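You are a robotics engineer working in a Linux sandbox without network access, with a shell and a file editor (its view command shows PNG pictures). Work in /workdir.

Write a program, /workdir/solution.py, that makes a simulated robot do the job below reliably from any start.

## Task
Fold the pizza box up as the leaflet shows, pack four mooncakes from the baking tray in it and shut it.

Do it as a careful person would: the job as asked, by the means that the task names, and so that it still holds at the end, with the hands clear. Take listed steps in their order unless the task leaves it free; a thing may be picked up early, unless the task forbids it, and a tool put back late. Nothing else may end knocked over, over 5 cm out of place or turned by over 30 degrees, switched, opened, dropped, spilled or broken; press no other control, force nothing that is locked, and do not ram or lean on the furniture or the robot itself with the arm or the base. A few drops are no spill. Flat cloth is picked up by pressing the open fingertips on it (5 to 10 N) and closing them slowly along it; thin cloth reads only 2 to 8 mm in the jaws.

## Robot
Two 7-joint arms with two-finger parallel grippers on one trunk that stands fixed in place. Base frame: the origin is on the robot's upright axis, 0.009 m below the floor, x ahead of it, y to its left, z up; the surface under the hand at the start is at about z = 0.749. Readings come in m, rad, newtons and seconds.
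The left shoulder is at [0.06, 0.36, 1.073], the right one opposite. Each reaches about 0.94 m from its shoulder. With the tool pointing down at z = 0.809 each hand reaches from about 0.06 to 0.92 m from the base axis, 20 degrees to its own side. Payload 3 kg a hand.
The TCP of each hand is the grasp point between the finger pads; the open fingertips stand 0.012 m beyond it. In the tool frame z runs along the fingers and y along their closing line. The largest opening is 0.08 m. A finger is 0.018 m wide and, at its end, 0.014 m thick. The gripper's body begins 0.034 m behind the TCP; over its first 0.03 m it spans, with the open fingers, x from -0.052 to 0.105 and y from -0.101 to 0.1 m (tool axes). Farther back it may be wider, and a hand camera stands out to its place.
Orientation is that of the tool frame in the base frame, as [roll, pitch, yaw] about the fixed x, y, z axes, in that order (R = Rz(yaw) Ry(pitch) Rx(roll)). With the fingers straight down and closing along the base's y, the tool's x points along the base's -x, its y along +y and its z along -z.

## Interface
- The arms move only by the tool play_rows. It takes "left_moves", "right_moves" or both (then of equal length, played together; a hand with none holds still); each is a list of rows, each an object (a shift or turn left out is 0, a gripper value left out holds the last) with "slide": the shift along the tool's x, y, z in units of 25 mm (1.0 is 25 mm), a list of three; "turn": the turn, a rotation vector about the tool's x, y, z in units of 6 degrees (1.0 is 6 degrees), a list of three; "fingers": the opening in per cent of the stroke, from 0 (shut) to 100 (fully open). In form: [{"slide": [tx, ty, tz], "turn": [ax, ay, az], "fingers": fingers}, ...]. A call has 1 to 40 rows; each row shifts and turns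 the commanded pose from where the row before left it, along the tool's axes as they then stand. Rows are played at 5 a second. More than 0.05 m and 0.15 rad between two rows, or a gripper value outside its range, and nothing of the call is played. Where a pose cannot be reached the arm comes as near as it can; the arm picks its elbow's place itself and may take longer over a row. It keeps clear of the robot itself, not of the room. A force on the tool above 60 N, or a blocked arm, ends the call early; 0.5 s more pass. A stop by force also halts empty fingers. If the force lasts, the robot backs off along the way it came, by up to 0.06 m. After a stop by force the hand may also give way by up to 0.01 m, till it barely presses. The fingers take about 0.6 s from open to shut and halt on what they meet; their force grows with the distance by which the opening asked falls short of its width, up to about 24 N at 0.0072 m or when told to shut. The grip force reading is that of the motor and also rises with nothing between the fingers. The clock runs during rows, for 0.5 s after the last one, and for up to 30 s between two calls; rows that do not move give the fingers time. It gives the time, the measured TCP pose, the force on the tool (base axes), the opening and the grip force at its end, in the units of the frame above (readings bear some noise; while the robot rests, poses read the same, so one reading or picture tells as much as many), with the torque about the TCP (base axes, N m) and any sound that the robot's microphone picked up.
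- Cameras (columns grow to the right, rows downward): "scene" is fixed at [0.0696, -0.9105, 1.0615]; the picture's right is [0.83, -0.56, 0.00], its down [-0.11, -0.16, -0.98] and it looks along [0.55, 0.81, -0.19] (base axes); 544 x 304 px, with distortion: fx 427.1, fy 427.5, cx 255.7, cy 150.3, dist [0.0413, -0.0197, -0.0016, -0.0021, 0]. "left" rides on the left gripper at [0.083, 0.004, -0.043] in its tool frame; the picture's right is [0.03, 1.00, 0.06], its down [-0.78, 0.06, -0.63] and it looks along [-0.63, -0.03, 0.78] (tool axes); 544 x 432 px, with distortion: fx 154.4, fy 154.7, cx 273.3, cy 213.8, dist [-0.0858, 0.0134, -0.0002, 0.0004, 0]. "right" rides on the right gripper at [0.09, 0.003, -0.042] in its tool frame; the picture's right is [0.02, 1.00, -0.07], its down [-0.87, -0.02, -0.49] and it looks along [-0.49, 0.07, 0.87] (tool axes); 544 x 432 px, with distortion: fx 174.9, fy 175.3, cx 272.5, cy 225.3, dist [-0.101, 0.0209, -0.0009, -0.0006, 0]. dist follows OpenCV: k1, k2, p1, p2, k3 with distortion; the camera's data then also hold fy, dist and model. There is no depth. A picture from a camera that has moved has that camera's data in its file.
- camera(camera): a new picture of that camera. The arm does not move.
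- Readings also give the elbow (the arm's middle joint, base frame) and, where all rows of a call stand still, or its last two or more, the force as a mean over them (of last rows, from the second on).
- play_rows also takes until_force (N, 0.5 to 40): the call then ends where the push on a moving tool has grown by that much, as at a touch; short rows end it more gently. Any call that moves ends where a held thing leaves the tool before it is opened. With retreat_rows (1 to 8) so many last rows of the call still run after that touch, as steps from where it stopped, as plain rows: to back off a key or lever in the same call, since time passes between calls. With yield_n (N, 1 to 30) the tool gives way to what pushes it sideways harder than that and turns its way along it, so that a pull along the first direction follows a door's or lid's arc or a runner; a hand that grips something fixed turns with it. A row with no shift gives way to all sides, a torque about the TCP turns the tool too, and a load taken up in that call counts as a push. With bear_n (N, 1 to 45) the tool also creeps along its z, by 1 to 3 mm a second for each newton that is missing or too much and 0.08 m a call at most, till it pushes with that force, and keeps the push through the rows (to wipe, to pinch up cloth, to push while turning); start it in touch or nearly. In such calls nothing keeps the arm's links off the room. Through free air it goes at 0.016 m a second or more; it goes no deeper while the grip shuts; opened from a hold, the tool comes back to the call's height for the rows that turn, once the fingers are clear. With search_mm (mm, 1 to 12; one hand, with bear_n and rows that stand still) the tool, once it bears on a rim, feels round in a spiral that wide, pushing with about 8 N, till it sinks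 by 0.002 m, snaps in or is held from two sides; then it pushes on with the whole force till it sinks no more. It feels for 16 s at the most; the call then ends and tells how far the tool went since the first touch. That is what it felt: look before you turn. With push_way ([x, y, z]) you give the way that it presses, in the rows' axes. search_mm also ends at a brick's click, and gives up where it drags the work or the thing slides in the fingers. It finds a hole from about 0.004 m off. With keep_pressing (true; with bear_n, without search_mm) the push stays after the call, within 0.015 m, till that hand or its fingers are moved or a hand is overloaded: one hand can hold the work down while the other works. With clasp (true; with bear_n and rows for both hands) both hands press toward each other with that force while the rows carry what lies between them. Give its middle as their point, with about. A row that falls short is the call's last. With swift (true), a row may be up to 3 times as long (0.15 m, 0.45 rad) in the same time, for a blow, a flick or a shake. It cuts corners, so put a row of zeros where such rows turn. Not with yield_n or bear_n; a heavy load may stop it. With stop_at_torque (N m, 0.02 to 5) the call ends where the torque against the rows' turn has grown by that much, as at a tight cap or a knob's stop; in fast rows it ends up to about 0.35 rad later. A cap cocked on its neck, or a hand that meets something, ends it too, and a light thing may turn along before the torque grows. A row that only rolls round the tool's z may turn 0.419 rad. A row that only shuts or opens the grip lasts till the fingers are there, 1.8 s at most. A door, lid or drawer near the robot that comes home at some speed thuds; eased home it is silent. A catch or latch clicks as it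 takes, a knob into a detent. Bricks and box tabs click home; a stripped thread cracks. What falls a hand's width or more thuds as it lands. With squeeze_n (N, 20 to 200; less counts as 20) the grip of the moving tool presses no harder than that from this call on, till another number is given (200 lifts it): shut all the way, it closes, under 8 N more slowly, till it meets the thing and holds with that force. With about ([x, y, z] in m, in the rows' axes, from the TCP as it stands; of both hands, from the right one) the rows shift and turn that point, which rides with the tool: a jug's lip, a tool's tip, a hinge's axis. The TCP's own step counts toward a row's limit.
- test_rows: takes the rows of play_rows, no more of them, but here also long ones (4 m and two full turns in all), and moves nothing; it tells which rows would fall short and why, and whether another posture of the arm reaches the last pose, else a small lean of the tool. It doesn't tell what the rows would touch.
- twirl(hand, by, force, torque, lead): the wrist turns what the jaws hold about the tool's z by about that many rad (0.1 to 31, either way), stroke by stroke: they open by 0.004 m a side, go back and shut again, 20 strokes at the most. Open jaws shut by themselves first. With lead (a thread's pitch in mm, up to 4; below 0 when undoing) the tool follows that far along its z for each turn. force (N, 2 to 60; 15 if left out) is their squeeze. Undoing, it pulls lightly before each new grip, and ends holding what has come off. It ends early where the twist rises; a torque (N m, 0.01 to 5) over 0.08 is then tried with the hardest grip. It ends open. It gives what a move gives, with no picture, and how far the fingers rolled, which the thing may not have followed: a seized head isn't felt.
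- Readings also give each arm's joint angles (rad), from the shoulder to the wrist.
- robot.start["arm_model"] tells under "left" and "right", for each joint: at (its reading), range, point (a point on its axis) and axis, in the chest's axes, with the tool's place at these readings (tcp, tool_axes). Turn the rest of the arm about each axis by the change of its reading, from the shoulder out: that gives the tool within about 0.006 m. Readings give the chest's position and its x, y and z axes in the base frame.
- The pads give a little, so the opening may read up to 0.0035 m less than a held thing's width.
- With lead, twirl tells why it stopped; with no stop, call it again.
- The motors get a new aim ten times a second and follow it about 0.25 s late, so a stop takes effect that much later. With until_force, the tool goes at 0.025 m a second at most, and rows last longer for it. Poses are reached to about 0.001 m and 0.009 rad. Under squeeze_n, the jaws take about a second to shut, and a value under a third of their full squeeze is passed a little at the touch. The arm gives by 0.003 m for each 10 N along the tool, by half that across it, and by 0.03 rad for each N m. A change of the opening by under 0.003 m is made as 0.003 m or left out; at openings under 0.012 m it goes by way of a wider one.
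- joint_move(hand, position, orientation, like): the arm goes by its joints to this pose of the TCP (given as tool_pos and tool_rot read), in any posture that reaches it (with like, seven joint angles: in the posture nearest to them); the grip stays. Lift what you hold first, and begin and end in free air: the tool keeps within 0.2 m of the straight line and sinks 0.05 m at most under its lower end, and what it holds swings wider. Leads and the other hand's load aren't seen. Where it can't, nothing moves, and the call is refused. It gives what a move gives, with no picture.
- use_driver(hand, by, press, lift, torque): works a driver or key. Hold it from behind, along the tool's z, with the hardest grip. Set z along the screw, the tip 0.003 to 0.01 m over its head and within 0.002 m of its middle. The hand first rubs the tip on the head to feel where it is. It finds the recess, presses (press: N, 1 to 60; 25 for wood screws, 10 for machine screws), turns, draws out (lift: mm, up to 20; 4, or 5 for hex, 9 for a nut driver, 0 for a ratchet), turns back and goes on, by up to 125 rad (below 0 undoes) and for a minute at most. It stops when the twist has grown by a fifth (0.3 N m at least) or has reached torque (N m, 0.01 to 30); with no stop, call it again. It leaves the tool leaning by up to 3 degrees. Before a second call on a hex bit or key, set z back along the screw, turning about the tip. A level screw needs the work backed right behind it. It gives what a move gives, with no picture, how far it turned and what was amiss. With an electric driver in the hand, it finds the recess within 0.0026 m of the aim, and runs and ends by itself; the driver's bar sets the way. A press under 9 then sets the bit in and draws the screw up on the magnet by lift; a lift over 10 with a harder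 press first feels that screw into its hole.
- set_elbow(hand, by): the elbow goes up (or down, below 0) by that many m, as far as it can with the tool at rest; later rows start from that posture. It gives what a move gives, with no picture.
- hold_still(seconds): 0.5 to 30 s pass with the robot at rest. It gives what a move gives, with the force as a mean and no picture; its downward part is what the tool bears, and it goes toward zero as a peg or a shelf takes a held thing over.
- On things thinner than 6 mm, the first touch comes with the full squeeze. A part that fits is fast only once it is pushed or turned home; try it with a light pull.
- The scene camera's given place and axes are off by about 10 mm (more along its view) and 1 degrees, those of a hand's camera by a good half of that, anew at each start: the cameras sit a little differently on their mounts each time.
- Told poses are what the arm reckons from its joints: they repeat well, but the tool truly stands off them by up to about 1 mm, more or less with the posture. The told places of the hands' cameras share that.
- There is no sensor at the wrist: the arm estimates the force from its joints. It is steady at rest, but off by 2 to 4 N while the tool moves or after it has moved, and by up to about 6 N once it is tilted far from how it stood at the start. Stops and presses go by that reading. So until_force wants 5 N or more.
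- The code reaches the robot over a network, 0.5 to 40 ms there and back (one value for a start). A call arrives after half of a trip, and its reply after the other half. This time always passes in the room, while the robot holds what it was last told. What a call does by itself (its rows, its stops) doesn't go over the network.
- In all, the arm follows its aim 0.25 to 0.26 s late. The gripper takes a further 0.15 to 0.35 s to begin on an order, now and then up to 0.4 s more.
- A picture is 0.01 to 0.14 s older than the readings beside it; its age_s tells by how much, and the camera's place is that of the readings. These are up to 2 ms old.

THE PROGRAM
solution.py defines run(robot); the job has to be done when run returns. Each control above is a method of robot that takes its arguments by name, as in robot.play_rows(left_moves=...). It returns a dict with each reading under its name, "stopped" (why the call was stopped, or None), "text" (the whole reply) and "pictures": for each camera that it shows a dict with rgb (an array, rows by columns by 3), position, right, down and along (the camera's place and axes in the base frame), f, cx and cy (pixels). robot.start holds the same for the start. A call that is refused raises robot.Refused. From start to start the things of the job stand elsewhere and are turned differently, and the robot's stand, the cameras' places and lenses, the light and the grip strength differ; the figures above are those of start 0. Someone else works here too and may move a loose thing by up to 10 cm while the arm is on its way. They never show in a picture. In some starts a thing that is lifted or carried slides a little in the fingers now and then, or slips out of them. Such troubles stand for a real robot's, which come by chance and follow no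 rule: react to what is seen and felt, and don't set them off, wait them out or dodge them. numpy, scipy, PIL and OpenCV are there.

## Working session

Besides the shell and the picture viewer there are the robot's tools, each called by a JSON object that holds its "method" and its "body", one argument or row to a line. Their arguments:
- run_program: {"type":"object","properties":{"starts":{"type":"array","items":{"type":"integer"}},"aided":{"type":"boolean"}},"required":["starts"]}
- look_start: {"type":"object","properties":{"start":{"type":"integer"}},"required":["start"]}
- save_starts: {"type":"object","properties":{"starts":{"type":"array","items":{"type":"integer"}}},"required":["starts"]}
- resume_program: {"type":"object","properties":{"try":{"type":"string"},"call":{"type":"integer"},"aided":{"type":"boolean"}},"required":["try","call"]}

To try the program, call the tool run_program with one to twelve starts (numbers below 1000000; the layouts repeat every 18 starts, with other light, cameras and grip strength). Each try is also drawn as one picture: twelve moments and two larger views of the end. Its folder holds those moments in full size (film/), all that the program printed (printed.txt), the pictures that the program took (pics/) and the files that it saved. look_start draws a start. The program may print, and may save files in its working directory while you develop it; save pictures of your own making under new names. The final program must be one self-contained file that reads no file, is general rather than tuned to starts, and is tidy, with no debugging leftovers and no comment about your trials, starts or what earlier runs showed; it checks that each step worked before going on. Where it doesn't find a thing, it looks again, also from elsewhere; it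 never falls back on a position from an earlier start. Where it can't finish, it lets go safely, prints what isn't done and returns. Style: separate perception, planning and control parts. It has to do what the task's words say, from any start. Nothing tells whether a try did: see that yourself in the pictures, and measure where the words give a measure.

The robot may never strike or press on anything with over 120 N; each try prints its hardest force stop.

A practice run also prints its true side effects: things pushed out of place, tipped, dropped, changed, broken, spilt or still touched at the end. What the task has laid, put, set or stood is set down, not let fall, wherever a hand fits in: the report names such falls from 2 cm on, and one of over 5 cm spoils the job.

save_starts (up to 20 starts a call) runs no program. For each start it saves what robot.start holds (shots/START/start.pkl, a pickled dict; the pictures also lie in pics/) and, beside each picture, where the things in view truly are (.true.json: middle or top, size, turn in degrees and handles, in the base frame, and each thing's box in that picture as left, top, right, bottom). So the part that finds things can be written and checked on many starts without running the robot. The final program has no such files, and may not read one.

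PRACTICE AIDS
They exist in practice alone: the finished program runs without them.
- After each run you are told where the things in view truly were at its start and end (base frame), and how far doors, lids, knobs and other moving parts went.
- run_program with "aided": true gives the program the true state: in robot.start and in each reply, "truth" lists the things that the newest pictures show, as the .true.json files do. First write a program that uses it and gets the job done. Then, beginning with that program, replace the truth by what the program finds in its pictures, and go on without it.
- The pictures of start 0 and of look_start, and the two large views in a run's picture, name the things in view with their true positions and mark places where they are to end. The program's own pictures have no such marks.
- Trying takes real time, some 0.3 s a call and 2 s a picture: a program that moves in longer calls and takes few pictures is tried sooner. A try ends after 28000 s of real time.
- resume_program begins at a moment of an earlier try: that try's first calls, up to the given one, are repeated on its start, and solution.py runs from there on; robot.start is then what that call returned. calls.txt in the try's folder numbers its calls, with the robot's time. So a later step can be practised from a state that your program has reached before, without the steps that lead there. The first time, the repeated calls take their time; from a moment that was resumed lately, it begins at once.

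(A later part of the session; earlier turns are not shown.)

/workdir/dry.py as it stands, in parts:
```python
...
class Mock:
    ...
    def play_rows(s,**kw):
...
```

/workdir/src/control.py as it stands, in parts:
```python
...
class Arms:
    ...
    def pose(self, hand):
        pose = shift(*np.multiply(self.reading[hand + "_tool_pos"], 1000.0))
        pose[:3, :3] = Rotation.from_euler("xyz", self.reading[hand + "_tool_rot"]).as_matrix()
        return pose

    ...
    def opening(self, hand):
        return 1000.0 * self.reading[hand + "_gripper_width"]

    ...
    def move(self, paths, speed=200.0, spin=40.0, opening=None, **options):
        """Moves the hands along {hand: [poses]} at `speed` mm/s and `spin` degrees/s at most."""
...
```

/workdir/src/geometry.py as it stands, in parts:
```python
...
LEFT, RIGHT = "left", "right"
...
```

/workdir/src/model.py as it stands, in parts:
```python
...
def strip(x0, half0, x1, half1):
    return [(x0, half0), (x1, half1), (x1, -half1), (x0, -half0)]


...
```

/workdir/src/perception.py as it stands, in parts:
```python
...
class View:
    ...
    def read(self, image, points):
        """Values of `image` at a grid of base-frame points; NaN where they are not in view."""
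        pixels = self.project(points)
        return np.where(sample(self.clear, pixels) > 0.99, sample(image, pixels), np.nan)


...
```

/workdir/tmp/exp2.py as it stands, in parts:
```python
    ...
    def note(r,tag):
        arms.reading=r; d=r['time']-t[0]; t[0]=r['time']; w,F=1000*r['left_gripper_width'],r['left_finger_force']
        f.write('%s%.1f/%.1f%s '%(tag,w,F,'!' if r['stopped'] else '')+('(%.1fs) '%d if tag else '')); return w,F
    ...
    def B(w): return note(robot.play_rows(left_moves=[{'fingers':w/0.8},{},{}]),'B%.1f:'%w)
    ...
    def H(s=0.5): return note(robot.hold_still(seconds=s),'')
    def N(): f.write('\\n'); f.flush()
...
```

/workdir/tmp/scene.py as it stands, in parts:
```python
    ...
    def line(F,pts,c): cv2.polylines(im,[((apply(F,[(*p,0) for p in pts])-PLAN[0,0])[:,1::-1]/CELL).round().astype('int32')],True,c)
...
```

{"method": "run_program", "body": {
  "starts": [33,5,25,0],
  "aided": true
}}

```text
start 33: the program ran to its end; ended at 50 s after 35 calls; force stops 0; side effects: mooncake broken; mooncake broken; mooncake broken; mooncake broken; picture: runs/080_start33/film.png
truly, at the start (base frame, m): pizza box middle [0.459, -0.28, 0.74], turned 167.0 degrees; mooncake middle [0.383, 0.006, 0.754], turned 45.0 degrees; pizza box inside top [0.458, -0.281, 0.742], turned 167.0 degrees; mooncake middle [0.483, 0.022, 0.754], turned -43.0 degrees; mooncake middle [0.364, 0.099, 0.754], turned 12.0 degrees; mooncake middle [0.438, 0.097, 0.754], turned 51.0 degrees; baking tray middle [0.426, 0.062, 0.745], turned 100.0 degrees; pizza box left side middle [0.562, -0.304, 0.74], turned to 0.0 degrees (shut 90.0, open 0.0); pizza box back wall middle [0.433, -0.387, 0.74], turned to -0.0 degrees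 (shut 90.0, open 0.0); pizza box front wall middle [0.484, -0.172, 0.74], turned to -0.0 degrees (shut 90.0, open 0.0); pizza box right side middle [0.356, -0.255, 0.74], turned to 0.0 degrees (shut 90.0, open 0.0); pizza box left back ear middle [0.536, -0.411, 0.74], turned to 0.0 degrees (shut 90.0, open 0.0); pizza box wall top middle [0.49, -0.145, 0.74], turned to -0.0 degrees (shut 90.0, open 0.0); pizza box left front ear middle [0.587, -0.194, 0.74], turned to -0.0 degrees (shut 90.0, open 0.0); pizza box right back ear middle [0.331, -0.363, 0.74], turned to 0.0 degrees (shut 90.0, open 0.0); pizza box right front ear middle [0.382, -0.146, 0.74], turned to -0.0 degrees (shut 90.0, open 0.0)
truly, at the end (base frame, m): pizza box middle [0.459, -0.28, 0.74], turned 167.0 degrees; mooncake middle [0.384, 0.006, 0.754], turned 41.0 degrees; pizza box inside top [0.458, -0.281, 0.742], turned 167.0 degrees; mooncake middle [0.483, 0.022, 0.754], turned -42.0 degrees; mooncake middle [0.361, 0.101, 0.754], turned 3.0 degrees; mooncake middle [0.438, 0.098, 0.754], turned 51.0 degrees; baking tray middle [0.426, 0.062, 0.745], turned 100.0 degrees; pizza box inner wall middle [0.496, -0.119, 0.74], turned to 0.0 degrees (shut 90.0, open 0.0); pizza box wall top middle [0.49, -0.145, 0.74], turned to -0.0 degrees (shut 90.0, open 0.0); pizza box right front ear middle [0.382, -0.146, 0.74], turned to -0.0 degrees (shut 90.0, open 0.0); pizza box front wall middle [0.484, -0.172, 0.74], turned to -0.0 degrees (shut 90.0, open 0.0); pizza box left lid wing middle [0.502, -0.515, 0.74], turned to 0.0 degrees (shut 90.0, open 0.0); pizza box lid middle [0.409, -0.49, 0.74], turned to 0.0 degrees (shut 90.0, open 0.0); pizza box lid flap middle [0.386, -0.588, 0.74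], turned to 0.0 degrees (shut 90.0, open 0.0); pizza box left front ear middle [0.587, -0.194, 0.74], turned to -0.0 degrees (shut 90.0, open 0.0); pizza box left back ear middle [0.536, -0.411, 0.74], turned to 0.0 degrees (shut 90.0, open 0.0)
truly, parts that move: pizza box left side turns from 90 (shut) to 0 (open) degrees: 0 at the start, 0 to 0 on the way, 0 at the end; pizza box back wall turns from 90 (shut) to 0 (open) degrees: -0 at the start, -0 to -0 on the way, -0 at the end; pizza box front wall turns from 90 (shut) to 0 (open) degrees: -0 at the start, -0 to -0 on the way, -0 at the end; pizza box right side turns from 90 (shut) to 0 (open) degrees: 0 at the start, 0 to 0 on the way, 0 at the end; pizza box left back ear turns from 90 (shut) to 0 (open) degrees: 0 at the start, 0 to 0 on the way, 0 at the end; pizza box wall top turns from 90 (shut) to 0 (open) degrees: -0 at the start, -0 to -0 on the way, -0 at the end; pizza box left front ear turns from 90 (shut) to 0 (open) degrees: -0 at the start, -0 to -0 on the way, -0 at the end; pizza box right back ear turns from 90 (shut) to 0 (open) degrees: 0 at the start, 0 to 0 on the way, 0 at the end

start 5: the program ran to its end; ended at 184 s after 129 calls; force stops 0; side effects: mooncake broken; mooncake broken; mooncake broken; mooncake broken; picture: runs/080_start5/film.png
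truly, at the start (base frame, m): pizza box middle [0.557, 0.0, 0.749], turned -179.0 degrees; mooncake middle [0.578, 0.317, 0.763], turned -34.0 degrees; pizza box inside top [0.557, -0.002, 0.75], turned -179.0 degrees; mooncake middle [0.553, 0.43, 0.763], turned 82.0 degrees; mooncake middle [0.515, 0.331, 0.763], turned -74.0 degrees; mooncake middle [0.651, 0.357, 0.763], turned 170.0 degrees; pizza box right side middle [0.451, -0.002, 0.749], turned to 0.0 degrees (shut 90.0, open 0.0); pizza box right back ear middle [0.453, -0.112, 0.749], turned to 0.0 degrees (shut 90.0, open 0.0); pizza box right front ear middle [0.449, 0.11, 0.749], turned to -0.0 degrees (shut 90.0, open 0.0); baking tray middle [0.58, 0.363, 0.753], turned -120.0 degrees; pizza box back wall middle [0.559, -0.111, 0.749], turned to -0.0 degrees (shut 90.0, open 0.0); pizza box front wall middle [0.554, 0.111, 0.749], turned to -0.0 degrees (shut 90.0, open 0.0); pizza box wall top middle [0.554, 0.138, 0.749], turned to -0.0 degrees (shut 90.0, open 0.0); pizza box left side middle [0.662, 0.002, 0.749], turned to 0.0 degrees (shut 90.0, open 0.0); pizza box inner wall middle [0.553, 0.165, 0.749], turned to 0.0 degrees (shut 90.0, open 0.0); pizza box left back ear middle [0.664, -0.108, 0.749], turned to 0.0 degrees (shut 90.0, open 0.0)
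truly, at the end (base frame, m): pizza box middle [0.557, 0.0, 0.749], turned -179.0 degrees; mooncake middle [0.576, 0.317, 0.763], turned -29.0 degrees; pizza box inside top [0.557, -0.002, 0.75], turned -179.0 degrees; mooncake middle [0.553, 0.431, 0.763], turned 79.0 degrees; mooncake middle [0.515, 0.331, 0.763], turned -73.0 degrees; mooncake middle [0.651, 0.357, 0.763], turned 169.0 degrees; baking tray middle [0.58, 0.363, 0.753], turned -120.0 degrees; pizza box inner wall middle [0.553, 0.165, 0.749], turned to 0.0 degrees (shut 90.0, open 0.0); pizza box wall top middle [0.554, 0.138, 0.749], turned to -0.0 degrees (shut 90.0, open 0.0); pizza box left front ear middle [0.66, 0.115, 0.749], turned to -0.0 degrees (shut 90.0, open 0.0); pizza box front wall middle [0.554, 0.111, 0.749], turned to -0.0 degrees (shut 90.0, open 0.0); pizza box right front ear middle [0.449, 0.11, 0.749], turned to -0.0 degrees (shut 90.0, open 0.0); pizza box left side middle [0.662, 0.002, 0.749], turned to 0.0 degrees (shut 90.0, open 0.0); pizza box lid flap middle [0.563, -0.317, 0.749], turned to 0.0 degrees (shut 90.0, open 0.0); box leaflet middle [0.971, 0.099, 0.88], turned -98.0 degrees; pizza box right side middle [0.451, -0.002, 0.749], turned to 0.0 degrees (shut 90.0, open 0.0)
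truly, parts that move: pizza box right side turns from 90 (shut) to 0 (open) degrees: 0 at the start, 0 to 0 on the way, 0 at the end; pizza box right back ear turns from 90 (shut) to 0 (open) degrees: 0 at the start, 0 to 0 on the way, 0 at the end; pizza box right front ear turns from 90 (shut) to 0 (open) degrees: -0 at the start, -0 to -0 on the way, -0 at the end; pizza box back wall turns from 90 (shut) to 0 (open) degrees: -0 at the start, -0 to -0 on the way, -0 at the end; pizza box front wall turns from 90 (shut) to 0 (open) degrees: -0 at the start, -0 to -0 on the way, -0 at the end; pizza box wall top turns from 90 (shut) to 0 (open) degrees: -0 at the start, -0 to -0 on the way, -0 at the end; pizza box left side turns from 90 (shut) to 0 (open) degrees: 0 at the start, 0 to 0 on the way, 0 at the end; pizza box inner wall turns from 90 (shut) to 0 (open) degrees: 0 at the start, 0 to 0 on the way, 0 at the end

start 25: the program ran to its end; ended at 364 s after 257 calls; force stops 0; side effects: mooncake broken; mooncake broken; picture: runs/080_start25/film.png
truly, at the start (base frame, m): pizza box middle [0.535, -0.112, 0.741], turned 175.0 degrees; mooncake middle [0.505, 0.259, 0.755], turned 148.0 degrees; pizza box inside top [0.535, -0.114, 0.743], turned 175.0 degrees; mooncake middle [0.634, 0.268, 0.755], turned -99.0 degrees; mooncake middle [0.578, 0.213, 0.755], turned -109.0 degrees; mooncake middle [0.564, 0.339, 0.755], turned -140.0 degrees; baking tray middle [0.584, 0.269, 0.746], turned 56.0 degrees; pizza box left side middle [0.64, -0.121, 0.741], turned to 0.0 degrees (shut 90.0, open 0.0); pizza box left back ear middle [0.631, -0.23, 0.741], turned to 0.0 degrees (shut 90.0, open 0.0); box leaflet middle [0.867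, -0.041, 0.873], turned -82.0 degrees; pizza box back wall middle [0.526, -0.223, 0.741], turned to -0.0 degrees (shut 90.0, open 0.0); pizza box left front ear middle [0.649, -0.009, 0.741], turned to -0.0 degrees (shut 90.0, open 0.0); pizza box left lid wing middle [0.613, -0.339, 0.741], turned to 0.0 degrees (shut 90.0, open 0.0); pizza box front wall middle [0.544, -0.002, 0.741], turned to -0.0 degrees (shut 90.0, open 0.0); pizza box lid middle [0.518, -0.328, 0.741], turned to 0.0 degrees (shut 90.0, open 0.0); pizza box wall top middle [0.546, 0.025, 0.741], turned to -0.0 degrees (shut 90.0, open 0.0)
truly, at the end (base frame, m): pizza box middle [0.535, -0.112, 0.741], turned 175.0 degrees; mooncake middle [0.504, 0.26, 0.755], turned 146.0 degrees; pizza box inside top [0.535, -0.114, 0.743], turned 175.0 degrees; mooncake middle [0.634, 0.268, 0.755], turned -96.0 degrees; mooncake middle [0.578, 0.213, 0.755], turned -108.0 degrees; mooncake middle [0.564, 0.339, 0.755], turned -142.0 degrees; baking tray middle [0.584, 0.269, 0.746], turned 56.0 degrees; pizza box inner wall middle [0.548, 0.052, 0.741], turned to 0.0 degrees (shut 90.0, open 0.0); pizza box wall top middle [0.546, 0.025, 0.741], turned to -0.0 degrees (shut 90.0, open 0.0); pizza box lid flap middle [0.51, -0.428, 0.741], turned to 0.0 degrees (shut 90.0, open 0.0); pizza box front wall middle [0.544, -0.002, 0.741], turned to -0.0 degrees (shut 90.0, open 0.0); blue tray middle [0.624, 0.684, 0.759], turned -56.0 degrees; pizza box right front ear middle [0.439, 0.008, 0.741], turned to -0.0 degrees (shut 90.0, open 0.0); pizza box left front ear middle [0.649, -0.009, 0.741], turned to -0.0 degrees (shut 90.0, open 0.0); pizza box lid middle [0.518, -0.328, 0.741], turned to 0.0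 degrees (shut 90.0, open 0.0); pizza box right lid wing middle [0.422, -0.323, 0.741], turned to 0.0 degrees (shut 90.0, open 0.0)
truly, parts that move: pizza box left side turns from 90 (shut) to 0 (open) degrees: 0 at the start, 0 to 0 on the way, 0 at the end; pizza box left back ear turns from 90 (shut) to 0 (open) degrees: 0 at the start, 0 to 0 on the way, 0 at the end; pizza box back wall turns from 90 (shut) to 0 (open) degrees: -0 at the start, -0 to -0 on the way, -0 at the end; pizza box left front ear turns from 90 (shut) to 0 (open) degrees: -0 at the start, -0 to -0 on the way, -0 at the end; pizza box left lid wing turns from 90 (shut) to 0 (open) degrees: 0 at the start, 0 to 0 on the way, 0 at the end; pizza box front wall turns from 90 (shut) to 0 (open) degrees: -0 at the start, -0 to -0 on the way, -0 at the end; pizza box lid turns from 90 (shut) to 0 (open) degrees: 0 at the start, 0 to 0 on the way, 0 at the end; pizza box wall top turns from 90 (shut) to 0 (open) degrees: -0 at the start, -0 to -0 on the way, -0 at the end

start 0: the program ran to its end; ended at 353 s after 250 calls; force stops 0; side effects: mooncake broken; mooncake broken; mooncake broken; picture: runs/080_start0/film.png
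truly, at the start (base frame, m): pizza box middle [0.562, -0.139, 0.75], turned -159.0 degrees; mooncake middle [0.57, 0.201, 0.764], turned 138.0 degrees; pizza box inside top [0.562, -0.141, 0.752], turned -159.0 degrees; mooncake middle [0.432, 0.214, 0.764], turned 69.0 degrees; mooncake middle [0.504, 0.127, 0.764], turned -104.0 degrees; mooncake middle [0.471, 0.26, 0.764], turned -56.0 degrees; pizza box left back ear middle [0.699, -0.205, 0.75], turned to 0.0 degrees (shut 90.0, open 0.0); pizza box back wall middle [0.601, -0.243, 0.75], turned to -0.0 degrees (shut 90.0, open 0.0); pizza box left side middle [0.661, -0.102, 0.75], turned to 0.0 degrees (shut 90.0, open 0.0); box leaflet middle [0.809, -0.042, 0.882], turned -80.0 degrees; pizza box left lid wing middle [0.729, -0.311, 0.75], turned to 0.0 degrees (shut 90.0, open 0.0); pizza box lid middle [0.638, -0.342, 0.75], turned to 0.0 degrees (shut 90.0, open 0.0); pizza box right back ear middle [0.502, -0.279, 0.75], turned to 0.0 degrees (shut 90.0, open 0.0); pizza box right side middle [0.463, -0.176, 0.75], turned to 0.0 degrees (shut 90.0, open 0.0); pizza box left front ear middle [0.621, 0.003, 0.75], turned to -0.0 degrees (shut 90.0, open 0.0); pizza box front wall middle [0.523, -0.035, 0.75], turned to -0.0 degrees (shut 90.0, open 0.0)
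truly, at the end (base frame, m): pizza box middle [0.562, -0.139, 0.75], turned -159.0 degrees; mooncake middle [0.571, 0.2, 0.764], turned 139.0 degrees; pizza box inside top [0.562, -0.141, 0.752], turned -159.0 degrees; mooncake middle [0.433, 0.214, 0.764], turned 73.0 degrees; mooncake middle [0.505, 0.127, 0.764], turned -104.0 degrees; mooncake middle [0.47, 0.26, 0.764], turned -53.0 degrees; baking tray middle [0.504, 0.195, 0.755], turned 46.0 degrees; pizza box inner wall middle [0.504, 0.015, 0.75], turned to 0.0 degrees (shut 90.0, open 0.0); pizza box wall top middle [0.513, -0.01, 0.75], turned to -0.0 degrees (shut 90.0, open 0.0); pizza box left front ear middle [0.621, 0.003, 0.75], turned to -0.0 degrees (shut 90.0, open 0.0); pizza box front wall middle [0.523, -0.035, 0.75], turned to -0.0 degrees (shut 90.0, open 0.0); blue tray middle [0.486, 0.589, 0.768], turned -73.0 degrees; pizza box right front ear middle [0.423, -0.071, 0.75], turned to -0.0 degrees (shut 90.0, open 0.0); pizza box right lid wing middle [0.55, -0.378, 0.75], turned to 0.0 degrees (shut 90.0, open 0.0); pizza box lid flap middle [0.673, -0.436, 0.75], turned to 0.0 degrees (shut 90.0, open 0.0); pizza box lid middle [0.638, -0.342, 0.75], turned to 0.0 degrees (shut 90.0, open 0.0)
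truly, parts that move: pizza box left back ear turns from 90 (shut) to 0 (open) degrees: 0 at the start, 0 to 0 on the way, 0 at the end; pizza box back wall turns from 90 (shut) to 0 (open) degrees: -0 at the start, -0 to -0 on the way, -0 at the end; pizza box left side turns from 90 (shut) to 0 (open) degrees: 0 at the start, 0 to 0 on the way, 0 at the end; pizza box left lid wing turns from 90 (shut) to 0 (open) degrees: 0 at the start, 0 to 0 on the way, 0 at the end; pizza box lid turns from 90 (shut) to 0 (open) degrees: 0 at the start, 0 to 0 on the way, 0 at the end; pizza box right back ear turns from 90 (shut) to 0 (open) degrees: 0 at the start, 0 to 0 on the way, 0 at the end; pizza box right side turns from 90 (shut) to 0 (open) degrees: 0 at the start, 0 to 0 on the way, 0 at the end; pizza box left front ear turns from 90 (shut) to 0 (open) degrees: -0 at the start, -0 to -0 on the way, -0 at the end
```

```bash
cd /workdir && cat > tmp/sh.py <<'E'
import re,sys,glob
for d in sorted(glob.glob('/workdir/runs/%s*'%sys.argv[1])):
    print(d[14:],end='')
    for l in open(d+'/out.txt'):
        if l[0]=='=': print('\n',l.strip()[3:],end=' '); continue
        m=re.match(r'([ABS])([\d.]+):([\d.]+)/([\d.]+)(!?) \(([\d.]+)s\) ([\d.]+)/([\d.]+)',l)
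        print('%s:%s/%s%s'%(m[2],m[7],m[8],m[5])+('[%s/%s]'%(m[3],m[4]) if abs(float(m[3])-float(m[7]))>0.7 else ''),end=' ')
    print()
E
python3 tmp/sh.py 080
```

```text
080_start0
 cake 0 D47 41.0:42.1/4.8 40.4:41.6/3.8 39.8:41.0/4.5 39.2:40.8/4.4 38.6:40.2/5.3 38.0:39.7/5.3 37.4:38.6/6.0 36.8:38.6/4.8 36.2:37.5/6.1 35.6:37.5/6.0 35.0:37.0/6.5 34.4:35.9/6.5 33.8:35.4/7.0 33.2:34.8/7.2 
 cake 1 D47 39.5:41.6/6.2 38.9:41.0/6.2 38.3:40.2/6.7 37.7:39.7/7.0 37.1:39.2/7.3 36.5:38.6/7.0 35.9:38.3/6.4 35.3:37.8/7.3 34.7:37.3/7.7 34.1:36.7/8.0 33.5:35.6/8.5 32.9:35.4/8.2 32.3:34.6/8.4 31.7:34.6/8.4 
 cake 2 D47 41.0:43.2/6.1 41.0:42.9/6.3 40.9:42.7/6.3 40.9:42.9/5.4 40.8:42.4/5.8 40.8:42.7/5.3 40.8:42.4/6.1 40.7:42.7/5.0 40.7:42.4/5.9 40.6:42.4/5.9 40.6:42.4/5.0 40.6:42.4/5.7 40.5:42.4/6.3 40.5:42.4/5.1 40.4:42.4/5.3 40.4:42.1/6.0 40.4:42.1/5.9 40.3:42.1/6.4 40.3:42.1/5.7 40.2:42.1/5.9 40.2:42.1/5.9 40.2:42.1/5.5 40.1:42.1/6.4 40.1:42.1/5.7 40.0:41.3/6.8 
 cake 3 D47 40.0:41.3/5.5 40.0:41.3/4.0 39.9:41.3/5.1 39.9:41.3/4.2 39.8:41.3/4.3 39.8:41.3/4.5 39.8:41.3/4.9 39.7:41.3/4.9 39.7:41.3/5.1 39.6:41.3/4.8 39.6:41.3/5.0 39.6:41.3/4.8 39.5:41.3/4.9 39.5:41.3/4.8 39.4:40.8/5.0 39.4:40.8/5.5 39.4:41.0/4.8 39.3:41.0/5.0 39.3:41.0/4.7 39.2:41.0/4.9 39.2:41.0/4.9 39.2:38.9/0.3[40.2/5.6] 
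080_start25
 cake 0 D48 42.0:44.5/11.6 41.4:44.2/14.7 40.8:43.9/15.2 40.2:43.7/18.1 39.6:43.7/18.3 39.0:43.2/17.7 38.4:42.9/17.7 37.8:42.4/21.3 37.2:41.9/18.8 36.6:41.6/21.6 36.0:41.1/20.0 35.4:40.8/20.6 34.8:39.8/20.9 34.2:39.5/25.6 
 cake 1 D48 40.5:43.9/15.0 39.9:43.7/17.9 39.3:43.4/18.4 38.7:42.9/18.1 38.1:42.4/17.5 37.5:42.1/18.3 36.9:41.1/20.9 36.3:41.1/19.2 35.7:40.6/20.1 35.1:40.3/20.1 34.5:39.5/24.0 33.9:39.3/24.4 33.3:38.2/20.4 32.7:38.0/25.1 
 cake 2 D48 42.0:44.7/11.9 42.0:44.7/11.8 41.9:44.7/12.9 41.9:44.7/11.9 41.8:44.7/12.8 41.8:44.5/14.2 41.8:44.7/12.4 41.7:44.5/14.4 41.7:44.7/12.3 41.6:44.2/14.5 41.6:44.7/12.4 41.6:44.5/13.6 41.5:44.2/14.4 41.5:44.2/14.5 41.4:44.5/14.7 41.4:44.5/14.3 41.4:44.5/14.3 41.3:44.2/14.5 41.3:44.5/15.0 41.2:44.5/14.4 41.2:44.2/14.7 41.2:44.2/15.2 41.1:44.5/14.7 41.1:44.5/14.2 41.0:44.2/15.2 
 cake 3 D48 41.0:44.2/15.1 41.0:44.2/14.1 40.9:43.9/16.3 40.9:44.2/14.9 40.8:44.2/14.4 40.8:44.2/14.5 40.8:44.2/14.5 40.7:43.9/16.8 40.7:44.2/14.6 40.6:43.7/17.0 40.6:43.9/15.0 40.6:43.7/16.9 40.5:43.9/15.3 40.5:43.7/16.7 40.4:43.7/17.2 40.4:43.7/17.0 40.4:43.7/17.1 40.3:43.4/17.2 40.3:43.7/16.8 40.2:43.4/17.4 40.2:43.4/17.7 40.2:43.4/17.3 40.1:43.4/16.5 40.1:43.4/17.1 40.0:43.4/17.3 
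080_start33
 cake 0 D45 39.0:39.0/0.1![33.9/13.8] 
 cake 1 D45 37.5:37.8/0.0![32.0/13.0] 
 cake 2 D45 39.0:38.7/0.1![34.2/14.1] 
 cake 3 D45 38.0:38.1/0.2![33.0/14.2] 
080_start5
 cake 0 D51 45.0:46.4/3.6 44.4:46.0/4.5 43.8:45.6/5.0 43.2:44.9/6.3 42.6:44.1/6.0 42.0:43.7/5.6 41.4:42.5/5.7 40.8:42.5/5.6 40.2:41.7/6.3 39.6:41.0/6.8 39.0:41.0/6.2 38.4:40.2/6.9 37.8:39.8/7.3 37.2:39.4/7.2 
 cake 1 D51 43.5:44.9/5.2 42.9:44.5/4.4 42.3:43.3/5.6 41.7:43.3/5.7 41.1:43.3/5.7 40.5:42.1/6.1 39.9:41.3/5.5 39.3:41.3/6.0 38.7:40.6/6.5 38.1:40.2/6.5 37.5:39.4/6.8 36.9:39.0/7.0 36.3:38.2/7.2 35.7:37.8/7.4 
 cake 2 D51 45.0:46.4/5.0 45.0:46.0/5.2 44.9:46.4/4.0 44.9:46.0/4.7 44.8:44.5/0.1![40.6/16.8] 
 cake 3 D51 44.0:45.2/5.3 44.0:44.1/0.1![42.5/23.5] 
```

```bash
cd /workdir && python3 tmp/exp2.py <<'E'
rng=np.random.default_rng(j)
def G(w,rows,**kw): return note(robot.play_rows(left_moves=[{'fingers':(w+d)/0.8,'slide':[0,0,0.004*s]} for d,s in rows],**kw),'A%.2f:'%w)
for i in range(80):
    w=D-rng.uniform(0.8,3.3)
    if j==0: G(w,[(6.4,1),(3.2,-1),(0,1),(0,-1)])
    if j==1: G(w,[(3.6,0),(3.6,0),(3.6,0),(0,0),(0,0)])
    if j==2: G(w,[(-3.2,1),(0,-1),(0,1),(0,-1)])
    if j==3: G(w,[(0,0),(0,0),(0,0)],squeeze_n=20)
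    H(); B(D+rng.uniform(8,11)); N()
    if np.linalg.norm(arms.pose(LEFT)[:3,3]-pose[:3,3])>1.5: arms.aim[LEFT]=arms.pose(LEFT); arms.move({LEFT:[pose]})
E
cat > tmp/pl.py <<'E'
import re,numpy as np,cv2,sys
ims=[]
for part in open('/workdir/runs/%s/out.txt'%sys.argv[1]).read().split('== ')[1:]:
    D=float(re.search(r'D(\d+)',part)[1]); im=np.full((330,620,3),255,np.uint8); ims.append(im); n=b=s=0
    for l in part.split('\n'):
        m=re.match(r'([ABS])([\d.]+):([\d.]+)/([\d.]+)(!?) \(([\d.]+)s\) ([\d.]+)/([\d.]+)',l)
        if not m: continue
        F=float(m[4]),float(m[8]); bad=max(F)>13; n+=1; b+=bad; s+=m[5]=='!'
        cv2.circle(im,(int((float(m[2])-D+4)*150)+30,int(300-(11 if bad else F[1])*26)),3,(0,0,255) if m[5] else (150,0,0),-1)
    for a in range(-4,0): cv2.putText(im,str(a),((a+4)*150+20,322),0,0.5,(0,0,0))
    for F in range(0,11,2): cv2.putText(im,str(F),(0,305-F*26),0,0.5,(0,0,0))
    print(n,'full',b,'stops',s)
while len(ims)<4: ims.append(ims[0]*0)
cv2.imwrite('/workdir/tmp/a.png',np.vstack([np.hstack(ims[:2]),np.hstack(ims[2:])]))
E
```

```text
(no output)
```

{"method": "run_program", "body": {
  "starts": [34],
  "aided": true
}}

```text
start 34: the program ran to its end; ended at 1432 s after 985 calls; force stops 0; side effects: none; picture: runs/081_start34/film.png
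truly, at the start (base frame, m): pizza box middle [0.491, -0.081, 0.75], turned 171.0 degrees; mooncake middle [0.617, 0.208, 0.764], turned 54.0 degrees; pizza box inside top [0.49, -0.083, 0.751], turned 171.0 degrees; mooncake middle [0.537, 0.237, 0.764], turned -169.0 degrees; mooncake middle [0.64, 0.281, 0.764], turned 94.0 degrees; mooncake middle [0.566, 0.328, 0.764], turned -151.0 degrees; baking tray middle [0.586, 0.26, 0.754], turned 59.0 degrees; pizza box right side middle [0.386, -0.065, 0.75], turned to 0.0 degrees (shut 90.0, open 0.0); pizza box right front ear middle [0.404, 0.046, 0.75], turned to -0.0 degrees (shut 90.0, open 0.0); pizza box right back ear middle [0.37, -0.174, 0.75], turned to 0.0 degrees (shut 90.0, open 0.0); pizza box front wall middle [0.508, 0.028, 0.75], turned to -0.0 degrees (shut 90.0, open 0.0); pizza box back wall middle [0.474, -0.191, 0.75], turned to -0.0 degrees (shut 90.0, open 0.0); pizza box wall top middle [0.512, 0.055, 0.75], turned to -0.0 degrees (shut 90.0, open 0.0); blue tray middle [0.536, 0.657, 0.768], turned -57.0 degrees; pizza box inner wall middle [0.516, 0.082, 0.75], turned to 0.0 degrees (shut 90.0, open 0.0); pizza box left side middle [0.595, -0.098, 0.75], turned to 0.0 degrees (shut 90.0, open 0.0)
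truly, at the end (base frame, m): pizza box middle [0.491, -0.081, 0.75], turned 171.0 degrees; mooncake middle [0.617, 0.204, 0.764], turned 54.0 degrees; pizza box inside top [0.49, -0.083, 0.751], turned 171.0 degrees; mooncake middle [0.536, 0.237, 0.764], turned -172.0 degrees; mooncake middle [0.64, 0.28, 0.764], turned 94.0 degrees; mooncake middle [0.565, 0.327, 0.764], turned -150.0 degrees; baking tray middle [0.585, 0.259, 0.754], turned 58.0 degrees; pizza box inner wall middle [0.516, 0.082, 0.75], turned to 0.0 degrees (shut 90.0, open 0.0); pizza box wall top middle [0.512, 0.055, 0.75], turned to -0.0 degrees (shut 90.0, open 0.0); pizza box front wall middle [0.508, 0.028, 0.75], turned to -0.0 degrees (shut 90.0, open 0.0); pizza box left front ear middle [0.612, 0.014, 0.75], turned to -0.0 degrees (shut 90.0, open 0.0); pizza box right front ear middle [0.404, 0.046, 0.75], turned to -0.0 degrees (shut 90.0, open 0.0); blue tray middle [0.536, 0.657, 0.768], turned -57.0 degrees; pizza box lid flap middle [0.442, -0.395, 0.75], turned to 0.0 degrees (shut 90.0, open 0.0); pizza box left lid wing middle [0.551, -0.313, 0.75], turned to 0.0 degrees (shut 90.0, open 0.0); pizza box lid middle [0.458, -0.295, 0.75], turned to 0.0 degrees (shut 90.0, open 0.0)
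truly, parts that move: pizza box right side turns from 90 (shut) to 0 (open) degrees: 0 at the start, 0 to 0 on the way, 0 at the end; pizza box right front ear turns from 90 (shut) to 0 (open) degrees: -0 at the start, -0 to -0 on the way, -0 at the end; pizza box right back ear turns from 90 (shut) to 0 (open) degrees: 0 at the start, 0 to 0 on the way, 0 at the end; pizza box front wall turns from 90 (shut) to 0 (open) degrees: -0 at the start, -0 to -0 on the way, -0 at the end; pizza box back wall turns from 90 (shut) to 0 (open) degrees: -0 at the start, -0 to -0 on the way, -0 at the end; pizza box wall top turns from 90 (shut) to 0 (open) degrees: -0 at the start, -0 to -0 on the way, -0 at the end; pizza box inner wall turns from 90 (shut) to 0 (open) degrees: 0 at the start, 0 to 0 on the way, 0 at the end; pizza box left side turns from 90 (shut) to 0 (open) degrees: 0 at the start, 0 to 0 on the way, 0 at the end
```

```bash
cd /workdir && python3 tmp/pl.py 081_start34
```

```text
80 full 19 stops 16
80 full 22 stops 12
80 full 34 stops 0
80 full 10 stops 9
```

View /workdir/tmp/a.png

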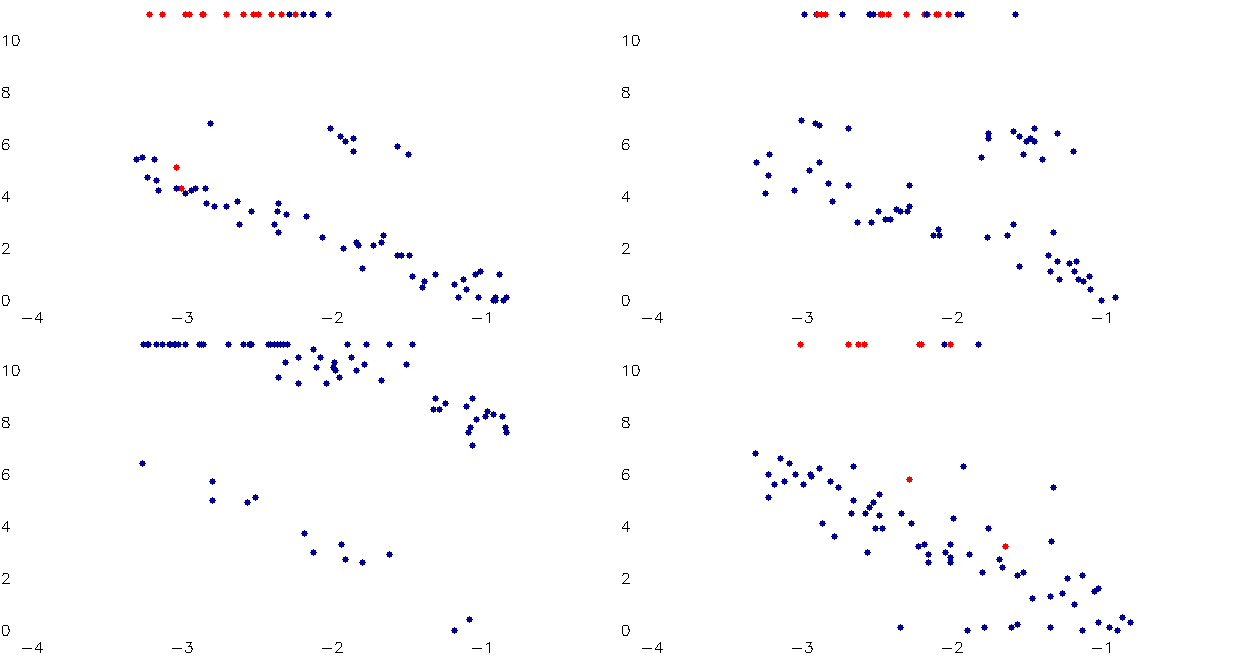

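```bash
cd /workdir && cat > tmp/q.py <<'E'
import re,numpy as np,cv2,glob
ims=[]
for ds in (['079_start34','078_start34'],['081_start34']):
  im=np.full((560,660,3),255,np.uint8); ims.append(im)
  for d in ds:
    for j,part in enumerate(open('/workdir/runs/%s/out.txt'%d).read().split('== ')[1:]):
      for l in part.split('\n'):
        m=re.match(r'([ABS])([\d.]+):([\d.]+)/([\d.]+)(!?) \(([\d.]+)s\) ([\d.]+)/([\d.]+)',l)
        if not m: continue
        e=float(m[7])-float(m[2]); F=float(m[8]) if m[3]!=m[7] else (float(m[8])+float(m[4]))/2
        cv2.circle(im,(int((e+1)*200)+30,int(530-F*55)),3,(0,0,255) if m[5] else [(150,0,0),(0,150,0),(200,200,0),(200,0,200)][j],-1)
  for a in np.arange(-1,2.1,0.5): cv2.putText(im,str(a),(int((a+1)*200)+15,552),0,0.5,(0,0,0)); cv2.line(im,(int((a+1)*200)+30,0),(int((a+1)*200)+30,535),(220,220,220))
  for F in range(0,10,1): cv2.putText(im,str(F),(0,535-F*55),0,0.5,(0,0,0))
cv2.imwrite('/workdir/tmp/a.png',np.hstack(ims))
E
python3 tmp/q.py
```

```text
(no output)
```

View /workdir/tmp/a.png

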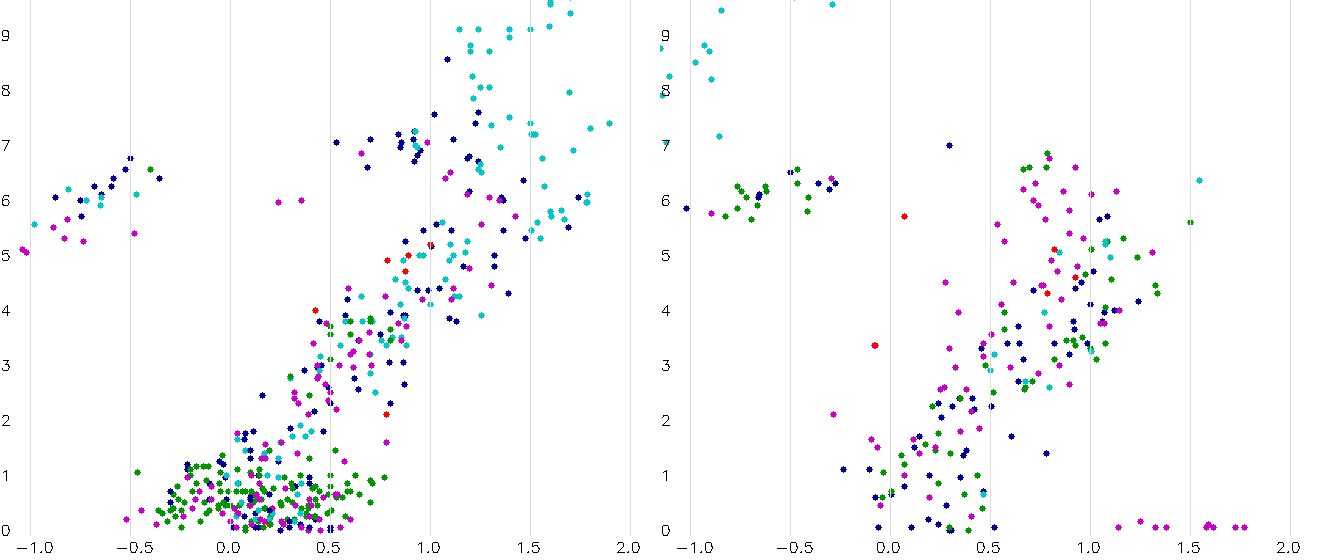

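```bash
cd /workdir && cat > tmp/q.py <<'E'
import re,numpy as np,cv2,glob
R=[]
for d in ['079_start34','081_start34']:
    for j,part in enumerate(open('/workdir/runs/%s/out.txt'%d).read().split('== ')[1:]):
      prev=np.nan
      for l in part.split('\n'):
        m=re.match(r'([AB])([\d.]+):([\d.]+)/([\d.]+)(!?) \(([\d.]+)s\) ([\d.]+)/([\d.]+)!? ([AB])([\d.]+):([\d.]+)',l)
        if m: R.append([j+4*(d[2]=='1'),prev,*map(float,m.group(2,7,4,8,10,11))]); prev=float(m[11])
R=np.array(R)
print(np.unique(R[:,7]))
ims=[]
def plot(x,y,xr,yr,col=None):
    im=np.full((330,440,3),255,np.uint8); ims.append(im)
    P=lambda a,b:(int((a-xr[0])/(xr[1]-xr[0])*400)+30,int(310-(b-yr[0])/(yr[1]-yr[0])*300))
    for a in np.linspace(*xr,5): cv2.line(im,P(a,yr[0]),P(a,yr[1]),(220,)*3); cv2.putText(im,'%.2f'%a,(P(a,0)[0]-20,326),0,0.4,(0,0,0))
    for b in np.linspace(*yr,5): cv2.line(im,P(xr[0],b),P(xr[1],b),(220,)*3); cv2.putText(im,'%.1f'%b,(0,P(0,b)[1]),0,0.4,(0,0,0))
    for i,(a,b) in enumerate(zip(x,y)):
        if np.isfinite(a): cv2.circle(im,P(a,b),2,(150,0,0) if col is None else col[i],-1)
for sel in ((0,2,4,5),(1,3),(7,)):
    r=R[np.isin(R[:,0],sel)&(R[:,5]<3)]
    plot((r[:,3]-r[:,6]+.5)%1-.5,r[:,7]-r[:,6],(-.5,.5),(-1,1))
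    hs=np.arange(0.6,1.5,0.002); s=[abs(np.exp(2j*np.pi*(r[:,7]-r[:,3])/h).mean()) for h in hs]; print(sel,hs[np.argmax(s)],max(s),(r[:,7]-r[:,6]).mean())
for sel in ((0,2),(3,),(4,5)):
    r=R[np.isin(R[:,0],sel)]
    plot((r[:,1]-r[:,2]+.5)%1-.5,r[:,2],(-.5,.5),(46,50),[(0,0,255) if max(x[4:6])>13 else (0,180,255) if x[5]>5 and x[2]>47.8 else (150,0,0) for x in r])
cv2.imwrite('/workdir/tmp/a.png',np.vstack([np.hstack(ims[:3]),np.hstack(ims[3:])]))
E
python3 tmp/q.py
```

```text
[57.5 57.8 58.1 58.3 58.6 58.9 59.1 59.4 59.7 59.9 60.2 60.5 60.8 61.
 61.3]
(0, 2, 4, 5) 1.0160000000000005 0.7974827722398927 0.010521739130435099
(1, 3) 0.9960000000000003 0.54199068375628 -0.012427745664739835
(7,) 0.9600000000000003 0.7604022973316142 0.029999999999999954
```

View /workdir/tmp/a.png

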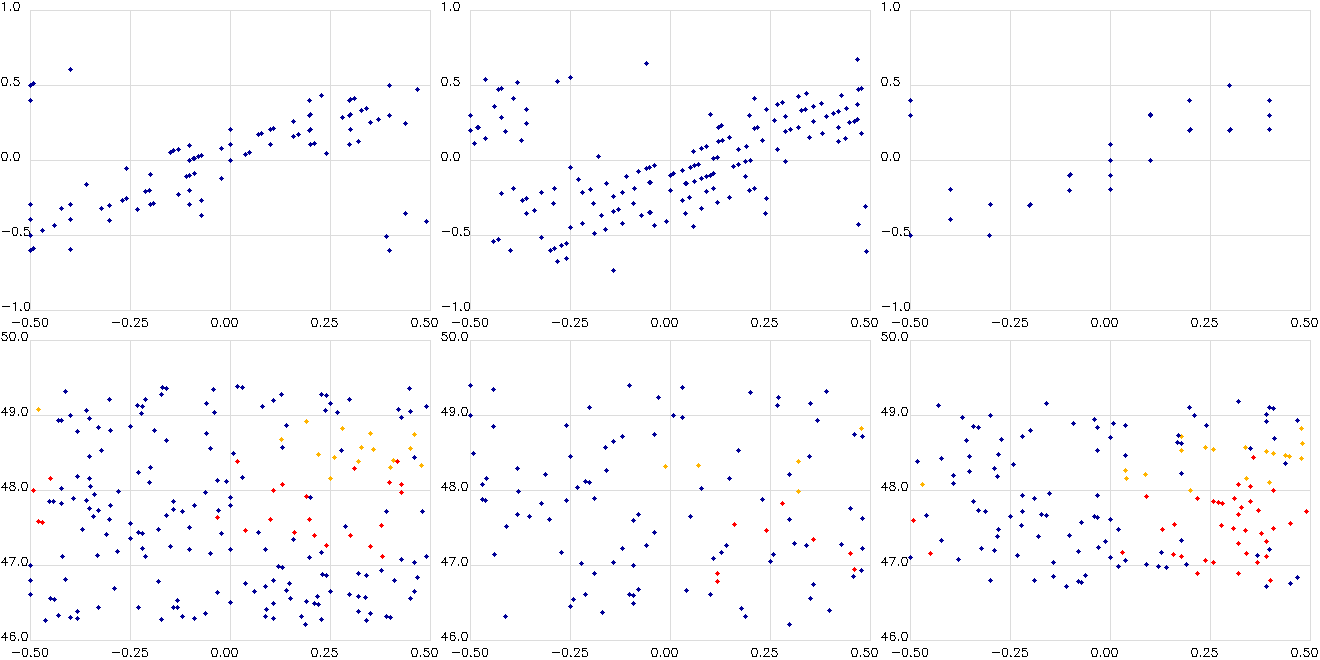

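```bash
cd /workdir && python3 tmp/exp2.py <<'E'
rng=np.random.default_rng(j); gap=D-0.5
for i in range(40):
    o=arms.opening(LEFT)
    B(o-round(o-gap)+0.22); w,F=H(); B(D+rng.uniform(8,11)); N()
    gap=D-1.5 if F>2.6 else gap-0.7
    if gap<D-7: break
    if np.linalg.norm(arms.pose(LEFT)[:3,3]-pose[:3,3])>1.5: arms.aim[LEFT]=arms.pose(LEFT); arms.move({LEFT:[pose]})
E
```

```text
(no output)
```

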